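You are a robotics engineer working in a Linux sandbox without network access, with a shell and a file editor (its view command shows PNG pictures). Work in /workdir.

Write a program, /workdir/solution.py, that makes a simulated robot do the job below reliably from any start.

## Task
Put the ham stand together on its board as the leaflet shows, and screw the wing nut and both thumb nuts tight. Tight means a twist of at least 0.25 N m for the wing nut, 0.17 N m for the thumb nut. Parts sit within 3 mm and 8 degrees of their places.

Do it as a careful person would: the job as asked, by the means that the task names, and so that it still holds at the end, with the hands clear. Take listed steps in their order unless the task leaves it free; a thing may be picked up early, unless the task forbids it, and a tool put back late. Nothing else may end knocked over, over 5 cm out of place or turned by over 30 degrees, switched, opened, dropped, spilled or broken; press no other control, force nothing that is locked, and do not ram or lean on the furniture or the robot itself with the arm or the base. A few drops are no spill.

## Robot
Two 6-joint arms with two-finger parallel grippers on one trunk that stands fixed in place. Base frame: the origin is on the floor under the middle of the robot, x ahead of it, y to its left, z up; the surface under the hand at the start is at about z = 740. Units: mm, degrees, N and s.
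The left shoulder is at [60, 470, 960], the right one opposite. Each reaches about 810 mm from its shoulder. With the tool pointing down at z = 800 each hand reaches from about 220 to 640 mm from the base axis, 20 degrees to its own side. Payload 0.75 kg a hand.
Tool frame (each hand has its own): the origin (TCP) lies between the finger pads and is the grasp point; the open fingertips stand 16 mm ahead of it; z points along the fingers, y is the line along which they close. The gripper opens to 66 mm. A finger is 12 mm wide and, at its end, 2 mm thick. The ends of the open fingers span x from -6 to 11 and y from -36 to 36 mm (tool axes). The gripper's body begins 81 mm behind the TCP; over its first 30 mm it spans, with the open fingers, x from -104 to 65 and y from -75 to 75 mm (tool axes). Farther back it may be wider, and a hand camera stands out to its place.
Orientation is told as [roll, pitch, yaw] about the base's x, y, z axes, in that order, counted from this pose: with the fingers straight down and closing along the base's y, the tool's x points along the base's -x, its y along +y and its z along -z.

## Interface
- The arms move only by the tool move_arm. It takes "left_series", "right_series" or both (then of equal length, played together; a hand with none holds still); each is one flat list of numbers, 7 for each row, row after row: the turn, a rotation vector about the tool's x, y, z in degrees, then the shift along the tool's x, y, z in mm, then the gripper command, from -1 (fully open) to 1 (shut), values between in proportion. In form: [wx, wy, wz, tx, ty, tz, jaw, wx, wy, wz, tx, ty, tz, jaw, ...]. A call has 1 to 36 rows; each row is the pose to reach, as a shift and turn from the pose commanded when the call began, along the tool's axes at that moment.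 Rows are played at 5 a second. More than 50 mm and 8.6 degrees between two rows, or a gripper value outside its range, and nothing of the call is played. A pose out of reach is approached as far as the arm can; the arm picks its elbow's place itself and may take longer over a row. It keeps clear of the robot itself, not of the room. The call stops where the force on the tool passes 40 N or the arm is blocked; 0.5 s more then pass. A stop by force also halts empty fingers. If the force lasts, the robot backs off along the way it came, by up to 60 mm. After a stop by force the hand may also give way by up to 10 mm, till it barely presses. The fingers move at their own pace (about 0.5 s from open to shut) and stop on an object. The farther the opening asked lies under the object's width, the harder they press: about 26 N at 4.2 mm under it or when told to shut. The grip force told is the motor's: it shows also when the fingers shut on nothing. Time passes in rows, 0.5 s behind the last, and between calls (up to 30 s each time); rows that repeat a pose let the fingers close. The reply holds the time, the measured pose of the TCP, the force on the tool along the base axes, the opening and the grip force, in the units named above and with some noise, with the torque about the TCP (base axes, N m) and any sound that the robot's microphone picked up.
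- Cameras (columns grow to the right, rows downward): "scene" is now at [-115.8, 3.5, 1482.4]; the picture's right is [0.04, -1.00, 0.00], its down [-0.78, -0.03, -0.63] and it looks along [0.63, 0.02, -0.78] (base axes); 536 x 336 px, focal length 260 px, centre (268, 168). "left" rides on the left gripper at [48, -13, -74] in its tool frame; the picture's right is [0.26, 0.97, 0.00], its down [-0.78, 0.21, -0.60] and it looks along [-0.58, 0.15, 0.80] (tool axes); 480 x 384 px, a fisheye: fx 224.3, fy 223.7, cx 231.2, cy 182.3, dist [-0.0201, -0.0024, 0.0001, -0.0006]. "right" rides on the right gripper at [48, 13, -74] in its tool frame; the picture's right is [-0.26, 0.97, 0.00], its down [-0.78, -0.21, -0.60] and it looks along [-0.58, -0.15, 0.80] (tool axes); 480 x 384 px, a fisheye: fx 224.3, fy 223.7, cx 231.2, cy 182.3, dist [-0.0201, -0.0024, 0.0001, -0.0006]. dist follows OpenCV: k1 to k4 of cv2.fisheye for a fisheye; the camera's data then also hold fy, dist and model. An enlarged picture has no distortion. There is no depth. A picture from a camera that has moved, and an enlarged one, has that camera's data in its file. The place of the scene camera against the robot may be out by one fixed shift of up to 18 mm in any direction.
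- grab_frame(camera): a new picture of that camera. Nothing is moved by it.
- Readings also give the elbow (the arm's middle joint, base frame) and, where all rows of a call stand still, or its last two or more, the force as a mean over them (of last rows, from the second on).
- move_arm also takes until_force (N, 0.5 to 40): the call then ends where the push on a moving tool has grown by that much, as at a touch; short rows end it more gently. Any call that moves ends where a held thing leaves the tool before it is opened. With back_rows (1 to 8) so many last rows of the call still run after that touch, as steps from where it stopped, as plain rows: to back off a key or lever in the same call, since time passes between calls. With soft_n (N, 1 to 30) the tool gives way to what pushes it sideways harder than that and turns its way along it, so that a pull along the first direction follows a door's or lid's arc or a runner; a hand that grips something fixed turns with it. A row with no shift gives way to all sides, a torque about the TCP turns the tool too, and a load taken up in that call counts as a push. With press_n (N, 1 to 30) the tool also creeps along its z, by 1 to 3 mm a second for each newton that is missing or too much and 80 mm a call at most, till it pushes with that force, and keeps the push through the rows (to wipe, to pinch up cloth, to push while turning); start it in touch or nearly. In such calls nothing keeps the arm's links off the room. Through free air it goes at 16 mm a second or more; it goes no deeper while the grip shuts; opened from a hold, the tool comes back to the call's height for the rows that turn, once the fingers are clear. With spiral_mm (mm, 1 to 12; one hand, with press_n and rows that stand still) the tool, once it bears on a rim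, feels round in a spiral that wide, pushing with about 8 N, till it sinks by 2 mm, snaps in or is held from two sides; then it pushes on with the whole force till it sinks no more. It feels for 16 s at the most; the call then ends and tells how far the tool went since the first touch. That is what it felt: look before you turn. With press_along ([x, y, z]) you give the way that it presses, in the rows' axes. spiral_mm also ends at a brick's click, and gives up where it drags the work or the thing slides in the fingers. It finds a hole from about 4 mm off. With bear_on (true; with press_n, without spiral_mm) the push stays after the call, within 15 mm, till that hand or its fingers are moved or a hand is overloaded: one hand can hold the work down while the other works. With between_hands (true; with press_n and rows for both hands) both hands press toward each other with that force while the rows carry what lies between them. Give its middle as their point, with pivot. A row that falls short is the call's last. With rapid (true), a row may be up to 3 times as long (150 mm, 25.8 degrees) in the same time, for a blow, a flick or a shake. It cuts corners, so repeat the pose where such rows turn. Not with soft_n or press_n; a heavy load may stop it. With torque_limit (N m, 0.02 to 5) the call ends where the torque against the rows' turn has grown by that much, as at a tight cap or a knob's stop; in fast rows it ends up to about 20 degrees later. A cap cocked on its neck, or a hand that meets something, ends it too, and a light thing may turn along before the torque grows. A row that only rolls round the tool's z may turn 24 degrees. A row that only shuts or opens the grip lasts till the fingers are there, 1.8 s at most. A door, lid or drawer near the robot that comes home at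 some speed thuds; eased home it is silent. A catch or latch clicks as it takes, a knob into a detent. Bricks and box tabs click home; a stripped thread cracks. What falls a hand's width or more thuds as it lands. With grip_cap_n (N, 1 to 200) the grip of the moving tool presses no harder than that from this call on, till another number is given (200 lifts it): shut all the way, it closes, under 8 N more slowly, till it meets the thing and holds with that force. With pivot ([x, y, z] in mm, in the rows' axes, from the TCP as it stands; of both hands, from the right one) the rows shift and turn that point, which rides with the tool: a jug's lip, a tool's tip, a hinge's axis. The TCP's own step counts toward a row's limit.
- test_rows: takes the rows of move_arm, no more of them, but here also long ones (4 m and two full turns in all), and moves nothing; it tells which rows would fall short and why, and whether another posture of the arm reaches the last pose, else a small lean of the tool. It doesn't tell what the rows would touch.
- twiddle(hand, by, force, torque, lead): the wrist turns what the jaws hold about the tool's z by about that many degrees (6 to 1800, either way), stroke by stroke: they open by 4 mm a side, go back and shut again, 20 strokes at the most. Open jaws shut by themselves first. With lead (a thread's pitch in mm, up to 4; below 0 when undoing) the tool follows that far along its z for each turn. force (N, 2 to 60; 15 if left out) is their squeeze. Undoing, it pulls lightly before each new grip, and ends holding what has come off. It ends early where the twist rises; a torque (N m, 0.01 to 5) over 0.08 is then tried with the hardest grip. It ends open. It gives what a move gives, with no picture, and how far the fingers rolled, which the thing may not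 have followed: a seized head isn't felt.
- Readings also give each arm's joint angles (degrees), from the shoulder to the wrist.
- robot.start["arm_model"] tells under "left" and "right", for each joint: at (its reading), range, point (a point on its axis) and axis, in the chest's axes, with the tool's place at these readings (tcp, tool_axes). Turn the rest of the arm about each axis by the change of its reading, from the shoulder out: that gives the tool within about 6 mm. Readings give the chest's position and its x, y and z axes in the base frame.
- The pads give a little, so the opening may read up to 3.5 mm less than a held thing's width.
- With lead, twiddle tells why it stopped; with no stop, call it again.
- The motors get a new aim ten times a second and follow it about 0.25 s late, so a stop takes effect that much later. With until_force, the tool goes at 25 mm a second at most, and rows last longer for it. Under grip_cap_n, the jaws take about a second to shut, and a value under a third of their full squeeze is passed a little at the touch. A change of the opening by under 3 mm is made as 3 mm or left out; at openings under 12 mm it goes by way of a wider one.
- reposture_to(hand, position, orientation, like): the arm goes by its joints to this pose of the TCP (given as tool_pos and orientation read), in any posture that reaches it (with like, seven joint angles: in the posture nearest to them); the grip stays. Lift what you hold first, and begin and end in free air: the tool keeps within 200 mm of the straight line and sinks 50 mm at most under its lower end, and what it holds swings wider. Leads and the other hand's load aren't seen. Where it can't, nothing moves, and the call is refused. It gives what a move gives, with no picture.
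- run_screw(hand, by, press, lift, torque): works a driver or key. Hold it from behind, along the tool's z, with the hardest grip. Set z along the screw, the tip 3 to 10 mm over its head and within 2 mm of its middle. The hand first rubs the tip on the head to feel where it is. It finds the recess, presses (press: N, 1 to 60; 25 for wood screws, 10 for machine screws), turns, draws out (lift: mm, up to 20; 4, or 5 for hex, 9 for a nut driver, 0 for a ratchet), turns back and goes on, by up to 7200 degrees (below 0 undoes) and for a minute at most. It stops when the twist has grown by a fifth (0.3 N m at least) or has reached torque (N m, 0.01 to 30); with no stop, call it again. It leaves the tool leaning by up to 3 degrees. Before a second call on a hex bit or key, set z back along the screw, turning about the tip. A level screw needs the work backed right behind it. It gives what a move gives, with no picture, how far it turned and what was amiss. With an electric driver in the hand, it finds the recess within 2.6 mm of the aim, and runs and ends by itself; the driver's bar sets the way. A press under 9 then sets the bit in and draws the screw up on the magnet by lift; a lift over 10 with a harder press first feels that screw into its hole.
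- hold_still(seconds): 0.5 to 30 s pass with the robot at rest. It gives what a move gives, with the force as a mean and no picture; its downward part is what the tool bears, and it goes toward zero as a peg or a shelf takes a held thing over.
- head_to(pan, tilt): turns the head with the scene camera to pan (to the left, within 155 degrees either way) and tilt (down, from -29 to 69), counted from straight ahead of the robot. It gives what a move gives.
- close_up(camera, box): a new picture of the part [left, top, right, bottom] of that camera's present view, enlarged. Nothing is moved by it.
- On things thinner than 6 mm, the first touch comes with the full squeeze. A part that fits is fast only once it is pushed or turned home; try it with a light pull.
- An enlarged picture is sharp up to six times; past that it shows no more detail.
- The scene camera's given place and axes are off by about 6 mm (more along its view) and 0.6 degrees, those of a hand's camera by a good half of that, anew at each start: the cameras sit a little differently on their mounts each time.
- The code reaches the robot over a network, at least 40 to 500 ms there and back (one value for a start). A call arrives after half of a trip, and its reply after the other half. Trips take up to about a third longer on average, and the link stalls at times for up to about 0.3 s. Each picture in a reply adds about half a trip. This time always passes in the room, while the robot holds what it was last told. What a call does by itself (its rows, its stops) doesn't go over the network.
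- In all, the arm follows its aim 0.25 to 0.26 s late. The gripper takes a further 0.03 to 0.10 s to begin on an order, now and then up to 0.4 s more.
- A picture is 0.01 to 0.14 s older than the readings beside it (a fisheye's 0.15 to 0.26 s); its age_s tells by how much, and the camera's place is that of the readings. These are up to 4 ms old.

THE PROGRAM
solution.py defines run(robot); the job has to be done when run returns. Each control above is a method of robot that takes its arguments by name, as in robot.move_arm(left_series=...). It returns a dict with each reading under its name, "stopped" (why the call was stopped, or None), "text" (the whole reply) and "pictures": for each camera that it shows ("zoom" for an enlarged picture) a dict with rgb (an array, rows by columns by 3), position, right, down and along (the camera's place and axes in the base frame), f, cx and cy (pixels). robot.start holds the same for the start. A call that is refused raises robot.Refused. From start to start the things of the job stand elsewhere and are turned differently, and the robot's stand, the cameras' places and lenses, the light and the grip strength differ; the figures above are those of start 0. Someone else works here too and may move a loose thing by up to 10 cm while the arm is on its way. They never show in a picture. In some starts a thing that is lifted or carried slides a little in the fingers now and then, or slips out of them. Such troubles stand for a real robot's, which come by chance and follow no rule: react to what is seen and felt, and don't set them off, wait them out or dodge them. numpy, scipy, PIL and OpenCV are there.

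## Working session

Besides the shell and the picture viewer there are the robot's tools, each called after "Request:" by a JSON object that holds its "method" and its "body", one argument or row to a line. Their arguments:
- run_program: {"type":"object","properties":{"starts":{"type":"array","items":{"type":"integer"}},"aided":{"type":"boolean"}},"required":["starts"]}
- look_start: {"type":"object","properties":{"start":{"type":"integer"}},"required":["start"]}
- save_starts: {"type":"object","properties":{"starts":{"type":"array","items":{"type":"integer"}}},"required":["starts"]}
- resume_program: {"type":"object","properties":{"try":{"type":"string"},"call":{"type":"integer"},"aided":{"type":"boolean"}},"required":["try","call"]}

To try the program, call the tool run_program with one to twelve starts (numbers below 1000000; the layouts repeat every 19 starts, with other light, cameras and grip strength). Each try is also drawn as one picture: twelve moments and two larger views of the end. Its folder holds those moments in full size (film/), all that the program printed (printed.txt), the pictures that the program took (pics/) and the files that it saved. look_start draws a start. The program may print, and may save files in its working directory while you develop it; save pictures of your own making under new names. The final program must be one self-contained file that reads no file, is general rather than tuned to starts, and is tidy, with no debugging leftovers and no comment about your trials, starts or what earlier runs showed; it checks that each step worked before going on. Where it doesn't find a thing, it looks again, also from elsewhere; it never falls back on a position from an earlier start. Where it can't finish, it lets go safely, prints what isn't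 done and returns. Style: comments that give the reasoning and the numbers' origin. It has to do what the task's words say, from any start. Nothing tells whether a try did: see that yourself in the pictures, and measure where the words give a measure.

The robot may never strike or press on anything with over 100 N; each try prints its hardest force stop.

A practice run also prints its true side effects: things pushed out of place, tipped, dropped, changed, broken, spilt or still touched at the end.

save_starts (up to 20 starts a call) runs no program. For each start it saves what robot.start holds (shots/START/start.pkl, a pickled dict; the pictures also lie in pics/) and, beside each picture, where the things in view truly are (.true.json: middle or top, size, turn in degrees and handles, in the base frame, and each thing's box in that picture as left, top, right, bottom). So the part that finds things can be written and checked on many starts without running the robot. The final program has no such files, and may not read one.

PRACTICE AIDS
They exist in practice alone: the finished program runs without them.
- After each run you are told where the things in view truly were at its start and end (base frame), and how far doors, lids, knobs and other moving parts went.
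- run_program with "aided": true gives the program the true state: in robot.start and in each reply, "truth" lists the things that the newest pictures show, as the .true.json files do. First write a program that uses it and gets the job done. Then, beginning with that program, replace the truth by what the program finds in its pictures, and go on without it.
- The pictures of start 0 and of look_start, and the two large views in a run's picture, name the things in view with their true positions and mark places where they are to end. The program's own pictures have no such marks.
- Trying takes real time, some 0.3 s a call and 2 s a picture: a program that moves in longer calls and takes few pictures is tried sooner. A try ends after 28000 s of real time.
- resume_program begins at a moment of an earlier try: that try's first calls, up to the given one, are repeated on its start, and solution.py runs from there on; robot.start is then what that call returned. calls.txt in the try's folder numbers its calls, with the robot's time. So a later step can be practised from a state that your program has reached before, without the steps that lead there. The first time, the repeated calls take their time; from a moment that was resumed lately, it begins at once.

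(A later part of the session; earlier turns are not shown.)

View /workdir/runs/003_start0/film.png

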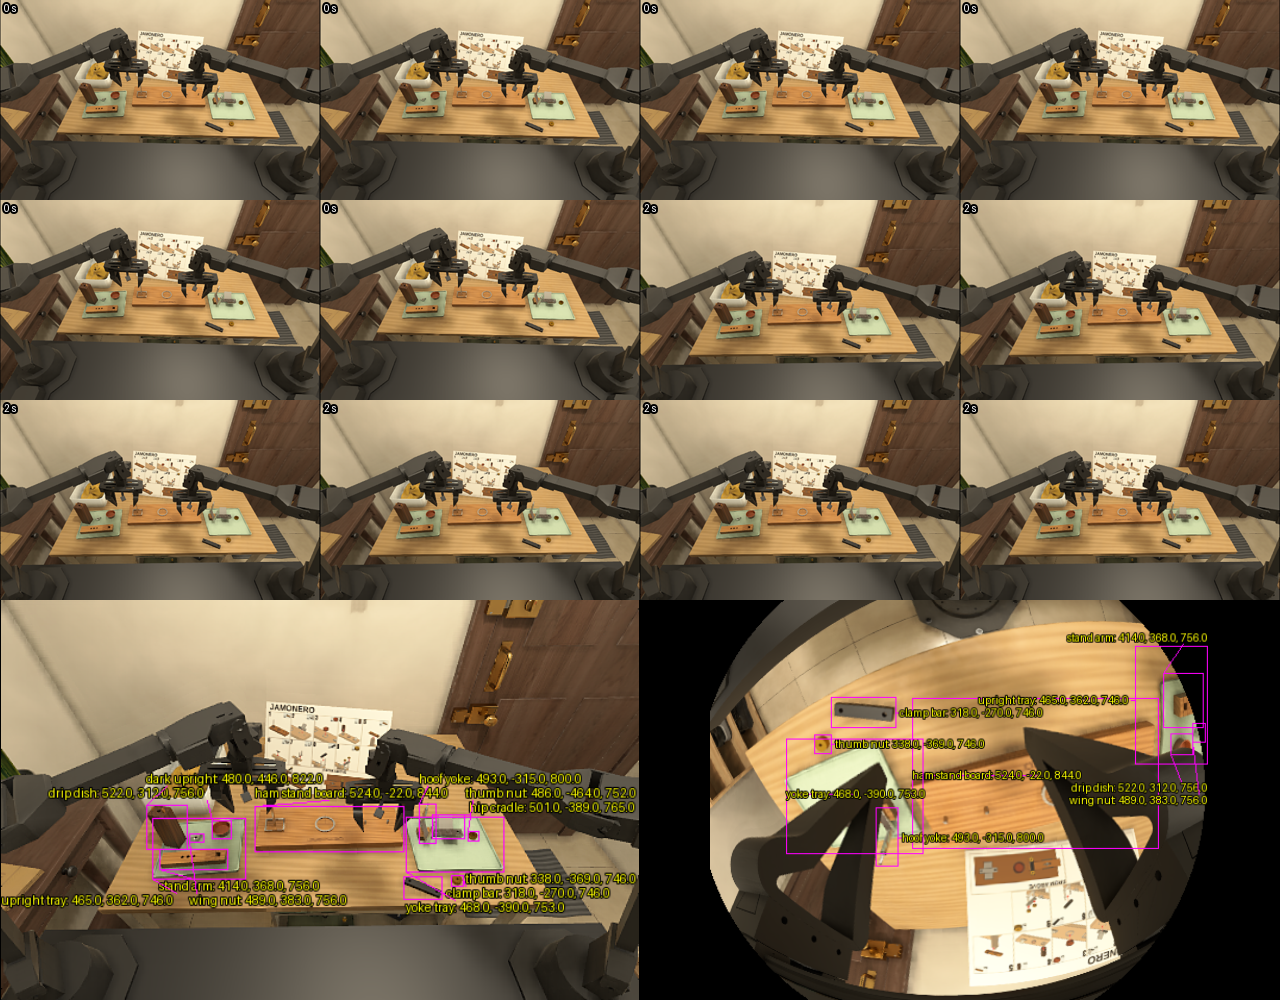

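```bash
cd /workdir; python3 -c "
import json,glob,pickle,numpy as np,cv2
for i in range(7,19):
    T={}
    print('--',i)
    seen=set()
    for c in ['scene','left','right']:
        for t in json.load(open(f'shots/{i}/pics/000_{c}.true.json'))['things']:
            k=(t['name'],tuple(t['centre']))
            if k in seen or 'size' not in t: continue
            seen.add(k)
            print(' |',t['name'],[int(x) for x in t['centre']],int(t['yaw']),t['tilt'] or '',end='')
    print()
"
cat > solution.py <<'E'
import numpy as np
from scipy.spatial.transform import Rotation as Rot
R0=np.diag([-1.,1,-1])
def ori(rpy): return Rot.from_euler('xyz',rpy,degrees=True).as_matrix()@R0
class Arm:
    def __init__(s,robot,side):
        s.robot=robot;s.side=side
        r=robot.start
        s.p=np.array(r[side+'_tool_pos'],float);s.R=ori(r[side+'_orientation']);s.jaw=-1
    def go(s,p,R,**kw):
        p=np.array(p,float)
        d=s.R.T@(p-s.p);w=Rot.from_matrix(s.R.T@R).as_rotvec(degrees=True)
        n=int(max(1,np.ceil(np.linalg.norm(d)/40),np.ceil(np.linalg.norm(w)/8)))
        rows=[]
        for i in list(range(1,n+1))+[n,n]:
            rows+=list(w*i/n)+list(d*i/n)+[s.jaw]
        r=s.robot.move_arm(**{s.side+'_series':[float(x) for x in rows]},**kw)
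        s.p=p;s.R=R
        print(s.side,p,r[s.side+'_tool_pos'],r[s.side+'_orientation'],r[s.side+'_ft_force'],r['stopped'],list(r['pictures']))
        return r
def proj(pic,P):
    d=np.array(P)-pic['position']
    return pic['cx']+pic['f']*d@pic['right']/(d@pic['along']),pic['cy']+pic['f']*d@pic['down']/(d@pic['along'])
def run(robot):
    L=Arm(robot,'left');Rr=Arm(robot,'right')
    r=L.go([250,560,1100],ori([0,0,0]))
    print(r['text'])
    Rr.go([250,-560,1100],ori([0,0,0]))
    r=robot.head_to(pan=0,tilt=42)
    pic=robot.grab_frame(camera='scene')['pictures']['scene']
    def cu(P,w):
        u,v=proj(pic,P)
        robot.close_up(camera='scene',box=[int(u-w),int(v-w*.62),int(u+w),int(v+w*.62)])
    cu([790,-30,873],75)
    for y in (80,-30,-140):
      for z,x in ((940,840),(860,780),(790,740)):
        cu([x,y,z],35)
    cu([465,380,780],45)
    cu([465,-380,780],45)
    cu([524,100,820],45)
    cu([524,-130,780],45)
E
```

```text
-- 7
 | ham stand board [449, -13, 844] -115  | hip cradle [513, -403, 765] 80  | drip dish [486, 274, 756] 107  | dark upright [518, 430, 822] -90  | stand arm [418, 370, 756] -90  | hoof yoke [508, -311, 800] -85  | clamp bar [418, -344, 752] -85  | wing nut [525, 334, 756] -5  | thumb nut [325, -384, 746] -79  | thumb nut [437, -483, 752] -85  | upright tray [468, 360, 746] -90  | yoke tray [490, -388, 753] -85 
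-- 8
 | ham stand board [458, 40, 844] -90  | hip cradle [453, -380, 765] -90  | drip dish [446, 327, 756] -102  | dark upright [493, 419, 822] 85  | stand arm [381, 440, 756] 71  | hoof yoke [443, -255, 800] -90  | clamp bar [309, -192, 746] -128  | wing nut [524, 307, 750] 169  | thumb nut [302, -338, 746] 19  | thumb nut [325, -463, 746] 171  | upright tray [418, 410, 746] -102  | yoke tray [418, -330, 753] -90 
-- 9
 | ham stand board [515, -20, 844] -93  | hip cradle [502, -431, 765] -89  | drip dish [513, 285, 756] -90  | dark upright [518, 430, 822] -90  | stand arm [418, 370, 756] -90  | hoof yoke [490, -306, 800] -89  | clamp bar [397, -333, 752] -89  | wing nut [518, 355, 756] -90  | thumb nut [320, -351, 746] 177  | thumb nut [406, -472, 752] -89  | upright tray [468, 360, 746] -90  | yoke tray [466, -381, 753] -89 
-- 10
 | ham stand board [455, -22, 844] -91  | hip cradle [453, -430, 765] -90  | drip dish [463, 285, 756] -90  | dark upright [468, 430, 822] -90  | stand arm [368, 370, 756] -90  | hoof yoke [443, -305, 800] -90  | clamp bar [274, -290, 746] 52  | wing nut [426, 364, 756] -46  | thumb nut [532, -428, 746] -129  | thumb nut [374, -448, 752] -108  | upright tray [418, 360, 746] -90  | yoke tray [418, -380, 753] -90  | ham stand leaflet [702, -17, 873] -96 
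-- 11
 | ham stand board [459, -3, 844] -93  | hip cradle [471, -415, 765] -127  | drip dish [463, 285, 756] -90  | dark upright [468, 430, 822] -90  | stand arm [368, 370, 756] -90  | hoof yoke [443, -305, 800] -90  | clamp bar [362, -353, 752] -72  | wing nut [410, 424, 756] 92  | thumb nut [274, -258, 746] -158  | thumb nut [356, -470, 752] -90  | upright tray [418, 360, 746] -90  | ham stand leaflet [714, -15, 873] -90  | yoke tray [418, -380, 753] -90 
-- 12
 | ham stand board [416, 83, 844] -90  | hip cradle [409, -306, 765] -139  | drip dish [413, 385, 756] -90  | dark upright [425, 519, 822] 3  | stand arm [318, 470, 756] -90  | hoof yoke [411, -214, 800] -95  | clamp bar [239, -242, 746] -90  | wing nut [482, 417, 752] -26 24 | thumb nut [311, -246, 752] 169  | thumb nut [310, -371, 752] -95  | upright tray [368, 460, 746] -90  | yoke tray [379, -287, 753] -95  | ham stand leaflet [650, 87, 873] -97  | white wash basket [648, 575, 780] 0 
-- 13
 | ham stand board [463, -48, 844] -90  | hip cradle [466, -448, 765] 13  | drip dish [463, 235, 756] -90  | dark upright [468, 380, 822] -90  | stand arm [375, 300, 756] 89  | hoof yoke [449, -357, 800] -91  | clamp bar [364, -427, 752] -63  | wing nut [446, 291, 756] -165  | thumb nut [275, -298, 746] 142  | thumb nut [359, -520, 752] -91  | upright tray [418, 310, 746] -90  | yoke tray [423, -431, 753] -91 
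-- 14
 | ham stand board [433, -58, 844] 78  | hip cradle [556, -454, 759] -80  | drip dish [463, 235, 756] -90  | dark upright [447, 394, 822] -146  | stand arm [368, 320, 756] -90  | hoof yoke [427, -351, 800] -91  | clamp bar [334, -375, 752] -91  | wing nut [468, 305, 756] -90  | thumb nut [391, -485, 752] 35  | thumb nut [339, -515, 752] -91  | yoke tray [402, -426, 753] -91  | upright tray [418, 310, 746] -90  | ham stand leaflet [738, -60, 873] -90 
-- 15
 | ham stand board [504, 35, 844] -95  | hip cradle [515, -353, 765] -57  | drip dish [504, 337, 756] -88  | dark upright [504, 482, 822] -88  | stand arm [406, 419, 756] -88  | hoof yoke [493, -255, 800] -90  | clamp bar [326, -336, 746] -77  | wing nut [494, 409, 756] -34  | thumb nut [388, -228, 752] -148  | thumb nut [459, -464, 746] -175  | yoke tray [468, -330, 753] -90  | upright tray [456, 410, 746] -88 
-- 16
 | ham stand board [511, -8, 844] -87  | hip cradle [501, -427, 765] -89  | drip dish [500, 352, 756] -21  | dark upright [518, 430, 822] -90  | stand arm [418, 370, 756] -90  | hoof yoke [489, -302, 800] -89  | clamp bar [316, -266, 746] -108  | wing nut [583, 388, 750] -84  | thumb nut [527, -344, 752] -115  | thumb nut [405, -469, 752] -89  | yoke tray [466, -378, 753] -89  | upright tray [468, 360, 746] -90 
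-- 17
 | ham stand board [472, -66, 844] -92  | hip cradle [422, -443, 765] 2  | drip dish [423, 229, 756] -93  | dark upright [439, 357, 822] -173  | stand arm [332, 318, 756] -93  | hoof yoke [443, -355, 800] -90  | clamp bar [275, -381, 746] -84  | wing nut [431, 298, 756] -93  | thumb nut [549, -376, 746] -22  | thumb nut [450, -533, 752] -116  | upright tray [382, 306, 746] -93 
-- 18
 | ham stand board [413, 86, 844] -95  | hip cradle [399, -319, 765] 80  | drip dish [390, 375, 756] -157  | dark upright [394, 537, 822] 86  | stand arm [318, 470, 756] -90  | hoof yoke [387, -226, 800] -95  | clamp bar [292, -242, 752] -95  | wing nut [454, 415, 756] 103  | thumb nut [270, -324, 752] 161  | thumb nut [285, -382, 752] -95  | yoke tray [355, -298, 753] -95  | ham stand leaflet [684, 14, 873] -78  | upright tray [368, 460, 746] -90 
```

Request:
{"method": "run_program", "body": {
  "starts": [0]
}}

```text
start 0: the program ran to its end; ended at 9 s after 18 calls; force stops 0; side effects: none; picture: runs/004_start0/film.png
truly, at the start (base frame, mm): ham stand board middle [524.0, -22.0, 844.0], turned -89.0 degrees; hip cradle middle [501.0, -389.0, 765.0], turned -91.0 degrees; drip dish middle [522.0, 312.0, 756.0], turned 92.0 degrees; dark upright middle [480.0, 446.0, 822.0], turned 76.0 degrees; stand arm middle [414.0, 368.0, 756.0], turned -86.0 degrees; hoof yoke middle [493.0, -315.0, 800.0], turned -90.0 degrees; clamp bar middle [318.0, -270.0, 746.0], turned -117.0 degrees; wing nut middle [489.0, 383.0, 756.0], turned 114.0 degrees; thumb nut middle [338.0, -369.0, 746.0], turned 136.0 degrees; thumb nut middle [486.0, -464.0, 752.0], turned -86.0 degrees; yoke tray middle [468.0, -390.0, 753.0], turned -90.0 degrees; upright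 tray middle [465.0, 362.0, 746.0], turned -86.0 degrees
truly, at the end (base frame, mm): ham stand board middle [524.0, -22.0, 844.0], turned -89.0 degrees; hip cradle middle [501.0, -389.0, 765.0], turned -91.0 degrees; drip dish middle [522.0, 312.0, 756.0], turned 92.0 degrees; dark upright middle [480.0, 446.0, 822.0], turned 76.0 degrees; stand arm middle [414.0, 368.0, 756.0], turned -86.0 degrees; hoof yoke middle [493.0, -315.0, 800.0], turned -90.0 degrees; clamp bar middle [318.0, -270.0, 746.0], turned -117.0 degrees; wing nut middle [489.0, 383.0, 756.0], turned 114.0 degrees; thumb nut middle [338.0, -369.0, 746.0], turned 136.0 degrees; thumb nut middle [486.0, -464.0, 752.0], turned -86.0 degrees; bundle of envelopes middle [310.0, 850.0, 807.0], turned 80.0 degrees; yoke tray middle [468.0, -390.0, 753.0], turned -90.0 degrees
left [ 250.  560. 1100.] [249.1, 556.9, 1096.2] [-1.3, 0.2, -0.2] [-2.3, -3.1, -4.2] None []
time: 3.2
left_tool_pos: [249.1, 556.9, 1096.2]
left_orientation: [-1.3, 0.2, -0.2]
left_ft_force: [-2.3, -3.1, -4.2]
left_mean force: [-2.95, -1.99, -3.93]
left_wrist_torque: [0.08, -0.05, 0.07]
left_grip_width: 66.0
left_finger_force: 0.0
left_joint angles: [-25.7, -27.6, 0.0, 109.5, 1.1, 98.9, -25.7]
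left_elbow: [-17.8, 432.9, 1254.0]
right_tool_pos: [330.7, -122.1, 994.0]
right_orientation: [-1.0, 0.7, 0.3]
right_ft_force: [1.1, 1.5, 1.1]
right_mean force: [1.9, 1.62, 1.03]
right_wrist_torque: [-0.02, 0.05, 0.02]
right_grip_width: 66.0
right_finger_force: 0.0
right_joint angles: [52.1, 17.6, 0.0, 79.0, 0.0, 84.7, 51.8]
right_elbow: [150.0, -354.0, 1227.8]
left joints allow a turn about the tool's z of: [150.0, -200.0]
chest position: [-0.0, -0.1, 959.8]
chest axes: [[1.0, 0.0, 0.0], [0.0, 1.0, 0.0], [0.0, 0.0, 1.0]]
head pan, tilt: [2.2, 50.9]
right [ 250. -560. 1100.] [246.7, -558.9, 1095.5] [1.4, 0.3, 0.0] [-2.9, 2.0, -4.7] None []
```

```bash
cd /workdir; cat > mont.py <<'E'
import sys,cv2,numpy as np
# usage: mont.py out cols scale files...
out,cols,sc=sys.argv[1],int(sys.argv[2]),float(sys.argv[3])
ims=[]
for f in sys.argv[4:]:
    im=cv2.imread(f)
    if sc!=1: im=cv2.resize(im,None,fx=sc,fy=sc,interpolation=cv2.INTER_AREA if sc<1 else cv2.INTER_CUBIC)
    cv2.putText(im,f.split('/')[-1][:-4],(3,13),0,0.45,(0,0,255),1)
    ims.append(im)
h=max(i.shape[0] for i in ims);w=max(i.shape[1] for i in ims)
rows=(len(ims)+cols-1)//cols
M=np.zeros((rows*h,cols*w,3),np.uint8)
for k,im in enumerate(ims):
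    r,c=divmod(k,cols);M[r*h:r*h+im.shape[0],c*w:c*w+im.shape[1]]=im
cv2.imwrite(out,M)
E
cd runs/004_start0/pics; ls; python3 ../../../mont.py /workdir/pics/m.png 3 1 006_zoom.png 009_zoom.png 012_zoom.png 007_zoom.png 010_zoom.png 013_zoom.png 008_zoom.png 011_zoom.png 014_zoom.png;  python3 ../../../mont.py /workdir/pics/m2.png 2 1.4 015_zoom.png 016_zoom.png 017_zoom.png 018_zoom.png; python3 ../../../mont.py /workdir/pics/m3.png 1 2.5 005_zoom.png
```

```text
000_left.json
000_left.png
000_right.json
000_right.png
000_scene.json
000_scene.png
005_scene.json
005_scene.png
006_zoom.json
006_zoom.png
007_zoom.json
007_zoom.png
008_zoom.json
008_zoom.png
009_zoom.json
009_zoom.png
010_zoom.json
010_zoom.png
011_zoom.json
011_zoom.png
012_zoom.json
012_zoom.png
013_zoom.json
013_zoom.png
014_zoom.json
014_zoom.png
015_zoom.json
015_zoom.png
016_zoom.json
016_zoom.png
017_zoom.json
017_zoom.png
018_zoom.json
018_zoom.png
019_zoom.json
019_zoom.png[ WARN:0@0.010] global loadsave.cpp:275 findDecoder imread_('005_zoom.png'): can't open/read file: check file path/integrity
Traceback (most recent call last):
  File "/workdir/runs/004_start0/pics/../../../mont.py", line 7, in <module>
    if sc!=1: im=cv2.resize(im,None,fx=sc,fy=sc,interpolation=cv2.INTER_AREA if sc<1 else cv2.INTER_CUBIC)
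                 ~~~~~~~~~~^^^^^^^^^^^^^^^^^^^^^^^^^^^^^^^^^^^^^^^^^^^^^^^^^^^^^^^^^^^^^^^^^^^^^^^^^^^^^^^
cv2.error: OpenCV(4.12.0) /io/opencv/modules/imgproc/src/resize.cpp:4208: error: (-215:Assertion failed) !ssize.empty() in function 'resize'
```

View /workdir/pics/m.png

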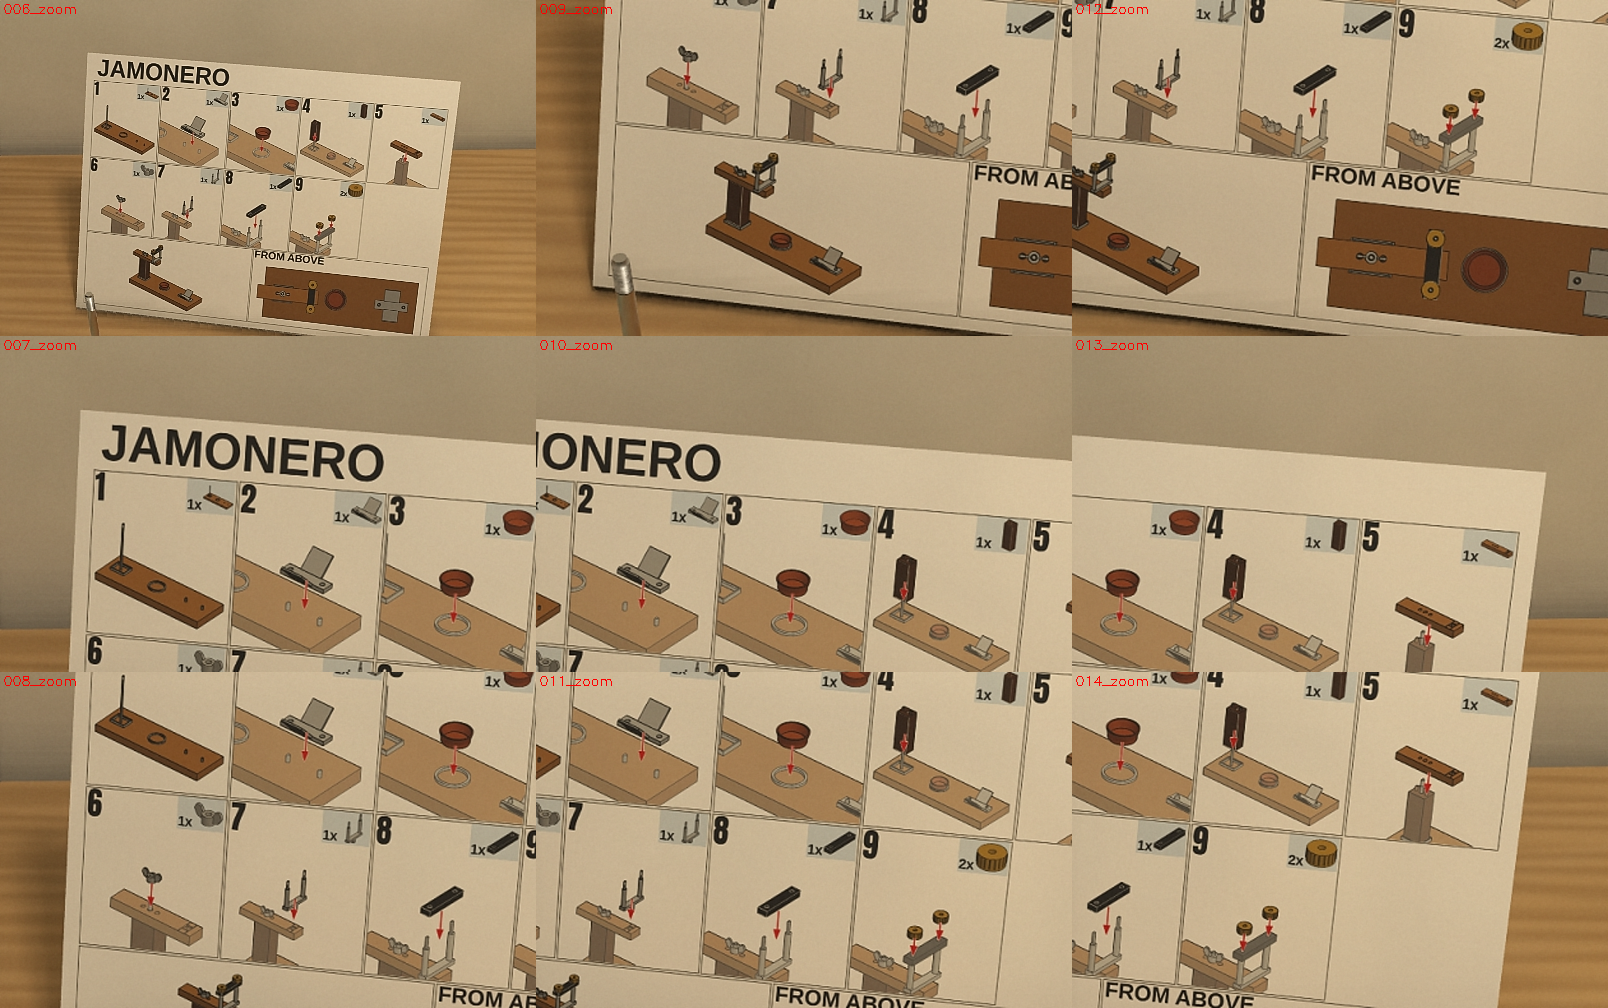

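View /workdir/pics/m2.png

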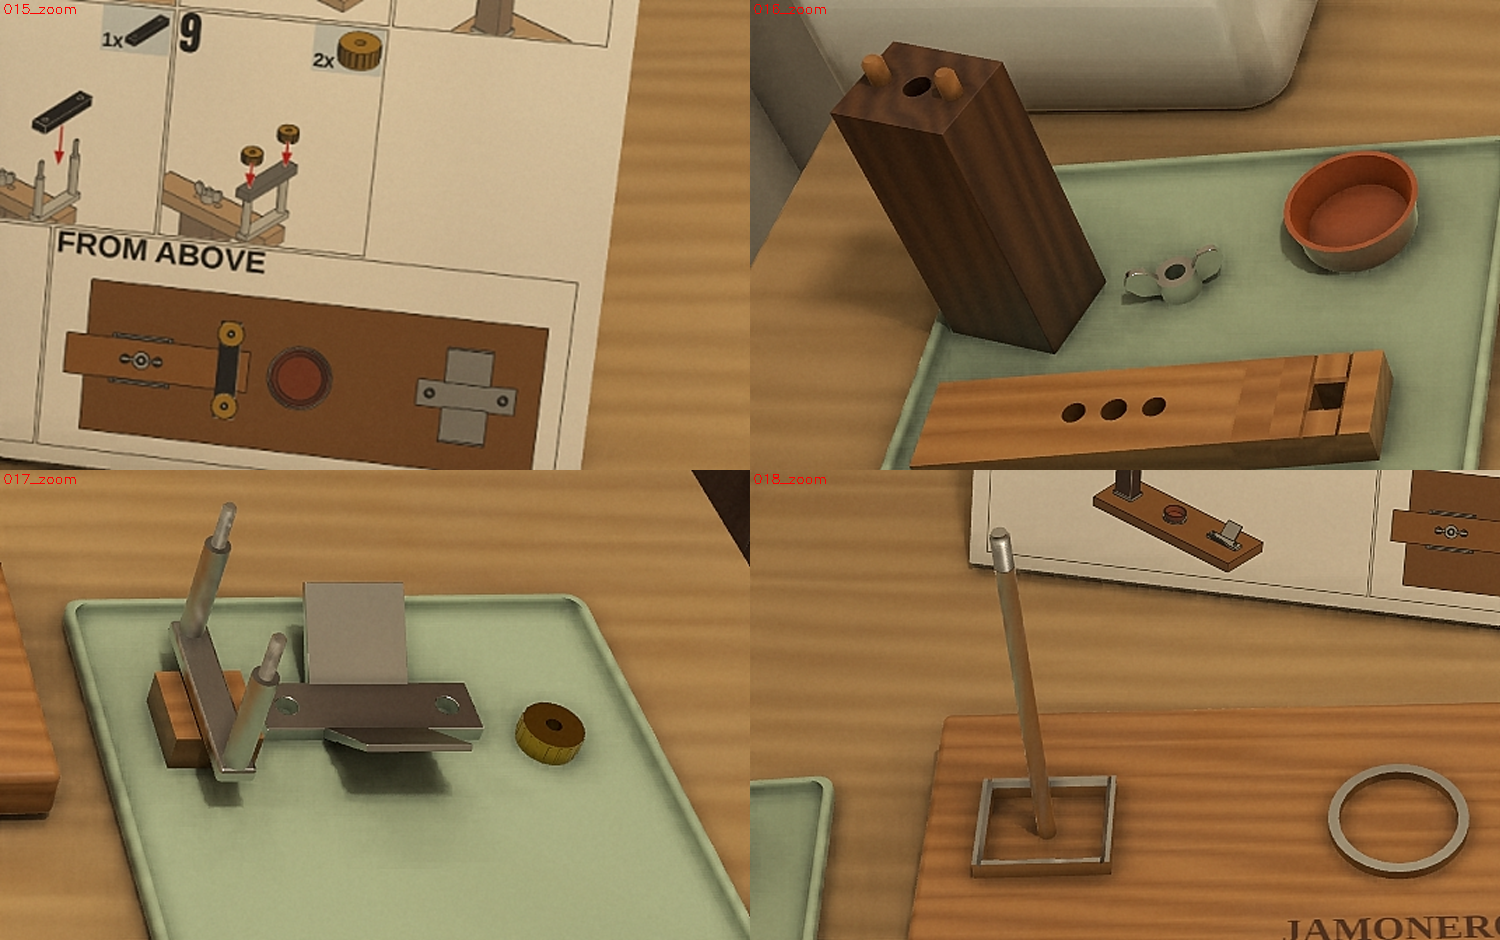

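```bash
cd /workdir; mkdir -p dev; cat > dev/x0.py <<'E'
import numpy as np, cv2, pickle
from scipy.spatial.transform import Rotation as Rot
np.set_printoptions(precision=2,suppress=True,linewidth=160)
R0=np.diag([-1.,1,-1])
def ori(rpy): return Rot.from_euler('xyz',rpy,degrees=True).as_matrix()@R0
class Arm:
    def __init__(s,robot,side):
        s.robot=robot;s.side=side
        r=robot.start;s.r=r
        s.p=np.array(r[side+'_tool_pos'],float);s.R=ori(r[side+'_orientation']);s.jaw=-1
    def go(s,p,R=None,hold=2,step=40,quiet=False,**kw):
        p=np.array(p,float)
        if R is None: R=s.R
        d=s.R.T@(p-s.p);w=Rot.from_matrix(s.R.T@R).as_rotvec(degrees=True)
        n=int(max(1,np.ceil(np.linalg.norm(d)/step),np.ceil(np.linalg.norm(w)/8)))
        rows=[]
        for i in list(range(1,n+1))+[n]*hold:
            rows+=list(w*i/n)+list(d*i/n)+[s.jaw]
        r=s.robot.move_arm(**{s.side+'_series':[float(x) for x in rows]},**kw)
        s.p=p;s.R=R;s.r=r
        if not quiet: print(s.side,p,'err',np.array(r[s.side+'_tool_pos'])-p,Rot.from_matrix(ori(r[s.side+'_orientation'])@R.T).as_rotvec(degrees=True),'F',r[s.side+'_ft_force'],r['stopped'],r[s.side+'_grip_width'])
        return r
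def proj(pic,P):
    d=np.array(P)-pic['position']
    x,y,z=d@pic['right'],d@pic['down'],d@pic['along']
    if pic.get('model')=='fisheye':
        r=np.hypot(x,y);t=np.arctan2(r,z);k=pic['dist'];td=t*(1+k[0]*t**2+k[1]*t**4+k[2]*t**6+k[3]*t**8)
        return pic['cx']+pic['f']*td*x/r,pic['cy']+pic['fy']*td*y/r
    return pic['cx']+pic['f']*x/z,pic['cy']+pic['f']*y/z
E
cat dev/x0.py > solution.py; cat >> solution.py <<'E'
def run(robot):
    L=Arm(robot,'left');Rr=Arm(robot,'right')
    log=[]
    def shot(A,p,rpy,targets):
        r=A.go(p,ori(rpy))
        g=robot.grab_frame(camera=A.side);pic=g['pictures'][A.side]
        log.append((A.side,{k:v for k,v in r.items() if k!='pictures'},list(g.keys())))
        for P,rad in targets:
            u,v=proj(pic,P);w=rad/np.linalg.norm(np.array(P)-pic['position'])*224+12
            try: robot.close_up(camera=A.side,box=[int(max(0,u-w)),int(max(0,v-w)),int(min(480,u+w)),int(min(384,v+w))])
            except robot.Refused as e: print(e)
    Rr.go([300,-250,1000],ori([0,0,0]))
    shot(Rr,[370,-290,900],[0,0,0],[([392,-288,765],55),([393,-205,800],55)])
    shot(Rr,[392,-330,830],[0,0,70],[([392,-288,765],55),([393,-205,800],55)])
    shot(Rr,[393,-280,850],[45,0,0][:0]+[0,-20,90],[([393,-205,810],55)])
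    shot(Rr,[300,-230,830],[0,20,0],[([300,-230,752],55)])
    shot(Rr,[255,-372,800],[0,10,0],[([255,-372,746],15)])
    Rr.go([300,-200,1000],ori([0,0,0]))
    shot(Rr,[407,-50,850],[0,10,30],[([410,-50,765],50)])
    Rr.go([300,-300,1000],ori([0,0,0]))
    L.go([320,420,1050],ori([0,0,0]))
    shot(L,[418,530,960],[0,15,0],[([418,530,890],30)])
    L.go([320,420,1000],ori([0,0,0]))
    shot(L,[318,470,860],[0,15,0],[([318,490,766],35),([318,400,766],25)])
    shot(L,[400,420,830],[0,0,0],[([418,455,756],22),([413,385,756],32)])
    L.go([320,420,1020],ori([0,0,0]))
    shot(L,[380,264,1000],[0,0,0],[([401,264,930],20),([401,264,765],40),([407,115,765],40)])
    shot(L,[340,264,930],[0,-30,0],[([401,264,930],20),([401,264,765],40)])
    # friction band
    p=np.array([330,200,1000.]);L.go(p,ori([0,0,0]))
    for ax in range(3):
        for d in [1,1,1,1,2,2,-1,-1,-1,-1,-1,-1,-2,-2]:
            p=p.copy();p[ax]+=d;L.go(p,hold=1)
    print(log[0][2])
E
```

```text
(no output)
```

Request:
{"method": "run_program", "body": {
  "starts": [1]
}}

```text
start 1: the program ran to its end; ended at 84 s after 89 calls; force stops 0; side effects: none; picture: runs/005_start1/film.png
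truly, at the start (base frame, mm): ham stand board middle [407.0, 99.0, 844.0], turned -88.0 degrees; hip cradle middle [392.0, -288.0, 765.0], turned 81.0 degrees; drip dish middle [413.0, 385.0, 756.0], turned -90.0 degrees; dark upright middle [418.0, 530.0, 822.0], turned -90.0 degrees; stand arm middle [318.0, 470.0, 756.0], turned -90.0 degrees; hoof yoke middle [393.0, -205.0, 800.0], turned -90.0 degrees; clamp bar middle [300.0, -230.0, 752.0], turned -90.0 degrees; wing nut middle [418.0, 455.0, 756.0], turned -90.0 degrees; thumb nut middle [481.0, -160.0, 746.0], turned 158.0 degrees; thumb nut middle [255.0, -372.0, 746.0], turned -147.0 degrees; yoke tray middle [368.0, -280.0, 753.0], turned -90.0 degrees; ham stand leaflet middle [686.0, 52.0, 873.0], turned -81.0 degrees; upright tray middle [368.0, 460.0, 746.0], turned -90.0 degrees
truly, at the end (base frame, mm): ham stand board middle [407.0, 99.0, 844.0], turned -88.0 degrees; hip cradle middle [392.0, -288.0, 765.0], turned 81.0 degrees; drip dish middle [413.0, 385.0, 756.0], turned -90.0 degrees; dark upright middle [418.0, 530.0, 822.0], turned -90.0 degrees; stand arm middle [318.0, 470.0, 756.0], turned -90.0 degrees; hoof yoke middle [393.0, -205.0, 800.0], turned -90.0 degrees; clamp bar middle [300.0, -230.0, 752.0], turned -90.0 degrees; wing nut middle [418.0, 455.0, 756.0], turned -90.0 degrees; thumb nut middle [481.0, -160.0, 746.0], turned 158.0 degrees; thumb nut middle [255.0, -372.0, 746.0], turned -147.0 degrees; yoke tray middle [368.0, -280.0, 753.0], turned -90.0 degrees; upright tray middle [368.0, 460.0, 746.0], turned -90.0 degrees; ham stand leaflet middle [686.0, 52.0, 873.0], turned -81.0 degrees
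  202. 1000.] err [ 2.7 -0.2 -4. ] [ 0.6  0.2 -0. ] F [6.6, -5.3, 1.0] None 65.9
left [ 328.  203. 1000.] err [ 1.5 -0.1 -4.4] [ 0.6  0.2 -0. ] F [5.2, -4.8, 1.3] None 65.9
left [ 328.  204. 1000.] err [ 1.1 -0.7 -4.7] [ 0.6  0.2 -0. ] F [4.8, -5.0, 1.2] None 65.9
left [ 328.  206. 1000.] err [ 0.2 -1.4 -4.2] [ 0.6  0.2 -0.1] F [4.0, -6.3, 0.7] None 65.9
left [ 328.  208. 1000.] err [ 1.  -1.8 -4. ] [ 0.6  0.2 -0. ] F [5.2, -6.3, 0.7] None 65.9
left [ 328.  207. 1000.] err [ 0.9 -0.7 -4. ] [ 0.6  0.2 -0. ] F [3.7, -5.0, 0.9] None 65.9
left [ 328.  206. 1000.] err [ 0.9  0.4 -4. ] [ 0.6  0.2 -0. ] F [3.2, -2.5, -1.0] None 65.9
left [ 328.  205. 1000.] err [ 0.9  1.3 -3.9] [ 0.5  0.2 -0. ] F [1.7, -1.0, -1.0] None 65.9
left [ 328.  204. 1000.] err [ 0.9  2.3 -3.8] [ 0.5  0.2 -0. ] F [-0.1, 0.9, -2.0] None 65.9
left [ 328.  203. 1000.] err [ 0.9  3.3 -3.7] [ 0.5  0.2 -0. ] F [-1.6, 2.6, -1.6] None 65.9
left [ 328.  202. 1000.] err [ 0.3  3.6 -3.2] [ 0.5  0.1 -0. ] F [-2.7, 2.1, -3.7] None 65.9
left [ 328.  200. 1000.] err [ 0.3  3.5 -0.6] [0.3 0.  0. ] F [-3.8, 5.5, -1.7] None 65.9
left [ 328.  198. 1000.] err [ 0.5  3.9 -0.9] [0.3 0.  0. ] F [-4.4, 5.6, -1.5] None 65.9
left [ 328.  198. 1001.] err [ 0.9  3.4 -0.9] [ 0.3 -0.1  0. ] F [-3.8, 4.2, -1.9] None 65.9
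left [ 328.  198. 1002.] err [ 0.3  2.5 -1.1] [ 0.3 -0.1  0. ] F [-3.9, 5.9, -2.3] None 65.9
left [ 328.  198. 1003.] err [ 0.6  2.1 -1. ] [ 0.3 -0.1  0. ] F [-4.0, 3.9, -2.2] None 65.9
left [ 328.  198. 1004.] err [ 0.7  2.3 -1.4] [ 0.3 -0.1  0. ] F [-3.8, 4.2, -2.6] None 65.9
left [ 328.  198. 1006.] err [ 0.7  2.3 -1.9] [0.4 0.  0. ] F [-3.2, 4.3, -2.1] None 65.9
left [ 328.  198. 1008.] err [ 0.2  2.8 -3.5] [ 0.5  0.2 -0. ] F [-2.5, 3.3, -2.8] None 65.9
left [ 328.  198. 1007.] err [ 0.4  2.4 -2.1] [ 0.4  0.1 -0. ] F [-1.8, 3.9, -1.4] None 65.9
left [ 328.  198. 1006.] err [ 0.9  1.6 -1. ] [ 0.3 -0.1  0. ] F [1.2, 0.6, -0.2] None 65.9
left [ 328.  198. 1005.] err [ 1.2  1.2 -0.1] [ 0.2 -0.2  0. ] F [-1.4, 1.4, 0.1] None 65.9
left [ 328.  198. 1004.] err [1.2 1.2 0.9] [ 0.2 -0.2  0. ] F [-0.4, 1.4, 0.6] None 65.9
left [ 328.  198. 1003.] err [1.7 0.8 1.8] [ 0.  -0.3  0. ] F [0.7, 0.6, 1.9] None 65.9
left [ 328.  198. 1002.] err [2.  0.4 2.7] [-0.1 -0.4 -0. ] F [0.7, -0.7, 2.4] None 65.9
left [ 328.  198. 1000.] err [2.1 0.3 2.9] [-0.1 -0.5 -0. ] F [2.5, -0.2, 2.2] None 65.9
left [328. 198. 998.] err [1.2 0.9 2.2] [ 0.  -0.4  0. ] F [1.5, -0.1, 1.9] None 65.9
['stopped', 'text', 'taken', 'pictures']
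```

```bash
cd /workdir; head -42 runs/005_start1/printed.txt | cut -c1-150; cd runs/005_start1/pics; ls *zoom.png | tr '\n' ' '; python3 /workdir/mont.py /workdir/pics/m.png 4 1 $(ls *zoom.png | head -12); python3 /workdir/mont.py /workdir/pics/m2.png 4 1 $(ls *zoom.png | tail -n +13) 003_right.png
```

```text
right [ 300. -250. 1000.] err [1.5 1.4 0.5] [ 0.4  0.1 -0.1] F [4.5, 5.1, 2.3] None 65.9
right [ 370. -290.  900.] err [-1.   2.9  5.4] [ 1.  -0.5 -0.1] F [0.3, 1.5, 2.2] None 65.9
right [ 392. -330.  830.] err [0.9 6.4 3.8] [ 1.16 -0.31  0.2 ] F [1.7, 2.2, 1.8] None 65.9
right [ 393. -280.  850.] err [-3.   4.2 -1.3] [0.7  0.66 0.24] F [1.5, 2.4, -2.5] None 65.9
right [ 300. -230.  830.] err [-0.3 -0.5  2.8] [ 0.66 -0.2   0.26] F [-4.0, -3.9, 0.8] None 65.9
right [ 255. -372.  800.] err [2.2 4.9 1.6] [0.98 0.1  0.23] F [4.3, 3.0, -3.0] None 65.9
right [ 300. -200. 1000.] err [-1.5 -5.1 -0.2] [ 0.5  0.2 -0.2] F [-3.8, -6.0, -2.6] None 65.9
right [407. -50. 850.] err [ 1.4 -2.5  3. ] [ 0.26  0.15 -0.55] F [-10.8, -11.9, -0.3] None 65.9
right [ 300. -300. 1000.] err [ 0.2  2.7 -0.9] [0.6 0.1 0.5] F [4.1, 3.9, 1.8] None 65.9
left [ 320.  420. 1050.] err [-0.4 -1.2  0.4] [-0.1  0.3 -0.1] F [4.8, -2.2, 2.3] None 65.9
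left [418. 530. 960.] err [-1.1 -4.6 -0.3] [-0.68  0.3   0.08] F [-6.4, -1.2, -0.7] None 65.9
left [ 320.  420. 1000.] err [2.4 2.2 1.2] [-0.3  0.3  0.1] F [4.5, 0.1, 1.8] None 65.9
left [318. 470. 860.] err [ 3.8 -2.7  2.6] [-0.48 -0.4   0.03] F [-0.4, -0.7, 2.4] None 65.9
left [400. 420. 830.] err [-2.3 -0.1  0.4] [-0.5  0.1  0.2] F [-3.3, 1.7, 1.5] None 65.9
left [ 320.  420. 1020.] err [-2.2  2.7 -4. ] [-0.3  0.8  0.2] F [0.3, 0.8, -4.3] None 65.9
left [ 380.  264. 1000.] err [0.9 2.4 0.3] [0.  0.1 0. ] F [-4.3, 4.6, -2.9] None 65.9
left [340. 264. 930.] err [ 2.7  1.  -1.7] [0.43 0.2  0.15] F [4.2, -4.5, -0.5] None 65.9
left [ 330.  200. 1000.] err [-0.6  1.1 -1.2] [ 0.2 -0.2 -0.2] F [-6.0, 4.6, -2.5] None 65.9
left [ 331.  200. 1000.] err [-1.5  1.1 -1.1] [ 0.2 -0.2 -0.2] F [-4.7, 4.1, -2.4] None 65.9
left [ 332.  200. 1000.] err [-2.2  0.3 -0.8] [ 0.2 -0.2 -0.2] F [-4.5, 4.2, -1.5] None 65.9
left [ 333.  200. 1000.] err [-1.5  0.4 -0.3] [ 0.2 -0.2 -0.1] F [-4.3, 3.6, -2.3] None 65.9
left [ 334.  200. 1000.] err [-1.8  0.7 -0.4] [ 0.2 -0.2 -0.1] F [-5.3, 3.7, -2.0] None 65.9
left [ 336.  200. 1000.] err [-1.8 -0.3 -0.2] [ 0.2 -0.2 -0.1] F [-4.4, 3.0, -2.1] None 65.9
left [ 338.  200. 1000.] err [-2.   0.3 -0.3] [ 0.2 -0.2 -0.1] F [-6.0, 4.2, -2.4] None 65.9
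left [ 337.  200. 1000.] err [-0.9  0.2 -0.3] [ 0.2 -0.2 -0.1] F [-3.8, 3.1, -1.3] None 65.9
left [ 336.  200. 1000.] err [ 0.2  0.2 -0.2] [ 0.2 -0.2 -0.1] F [-2.0, 0.7, -1.1] None 65.9
left [ 335.  200. 1000.] err [ 1.2  0.2 -0.2] [ 0.2 -0.2 -0.1] F [1.6, -2.1, 0.5] None 65.9
left [ 334.  200. 1000.] err [ 2.1  0.2 -0.3] [ 0.2 -0.2 -0.1] F [3.1, -3.6, 1.5] None 65.9
left [ 333.  200. 1000.] err [ 2.7  0.6 -1.2] [ 0.3 -0.1 -0.1] F [4.0, -3.6, 1.9] None 65.9
left [ 332.  200. 1000.] err [ 2.9  0.8 -2.2] [0.3 0.  0. ] F [4.5, -4.4, 1.9] None 65.9
left [ 330.  200. 1000.] err [ 3.4  0.9 -3.4] [0.5 0.1 0.1] F [5.5, -4.7, 0.0] None 65.9
left [ 328.  200. 1000.] err [ 3.5  1.4 -3.5] [0.6 0.2 0.1] F [5.2, -5.3, 1.4] None 65.9
left [ 328.  201. 1000.] err [ 3.3  0.4 -3.5] [ 0.6  0.2 -0. ] F [6.3, -5.6, 0.1] None 65.9
left [ 328.  202. 1000.] err [ 2.7 -0.2 -4. ] [ 0.6  0.2 -0. ] F [6.6, -5.3, 1.0] None 65.9
left [ 328.  203. 1000.] err [ 1.5 -0.1 -4.4] [ 0.6  0.2 -0. ] F [5.2, -4.8, 1.3] None 65.9
left [ 328.  204. 1000.] err [ 1.1 -0.7 -4.7] [ 0.6  0.2 -0. ] F [4.8, -5.0, 1.2] None 65.9
left [ 328.  206. 1000.] err [ 0.2 -1.4 -4.2] [ 0.6  0.2 -0.1] F [4.0, -6.3, 0.7] None 65.9
left [ 328.  208. 1000.] err [ 1.  -1.8 -4. ] [ 0.6  0.2 -0. ] F [5.2, -6.3, 0.7] None 65.9
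left [ 328.  207. 1000.] err [ 0.9 -0.7 -4. ] [ 0.6  0.2 -0. ] F [3.7, -5.0, 0.9] None 65.9
left [ 328.  206. 1000.] err [ 0.9  0.4 -4. ] [ 0.6  0.2 -0. ] F [3.2, -2.5, -1.0] None 65.9
left [ 328.  205. 1000.] err [ 0.9  1.3 -3.9] [ 0.5  0.2 -0. ] F [1.7, -1.0, -1.0] None 65.9
left [ 328.  204. 1000.] err [ 0.9  2.3 -3.8] [ 0.5  0.2 -0. ] F [-0.1, 0.9, -2.0] None 65.9
004_zoom.png 005_zoom.png 009_zoom.png 010_zoom.png 013_zoom.png 017_zoom.png 020_zoom.png 025_zoom.png 031_zoom.png 035_zoom.png 036_zoom.png 040_zoom.png 041_zoom.png 045_zoom.png 046_zoom.png 048_zoom.png 051_zoom.png 052_zoom.png 
```

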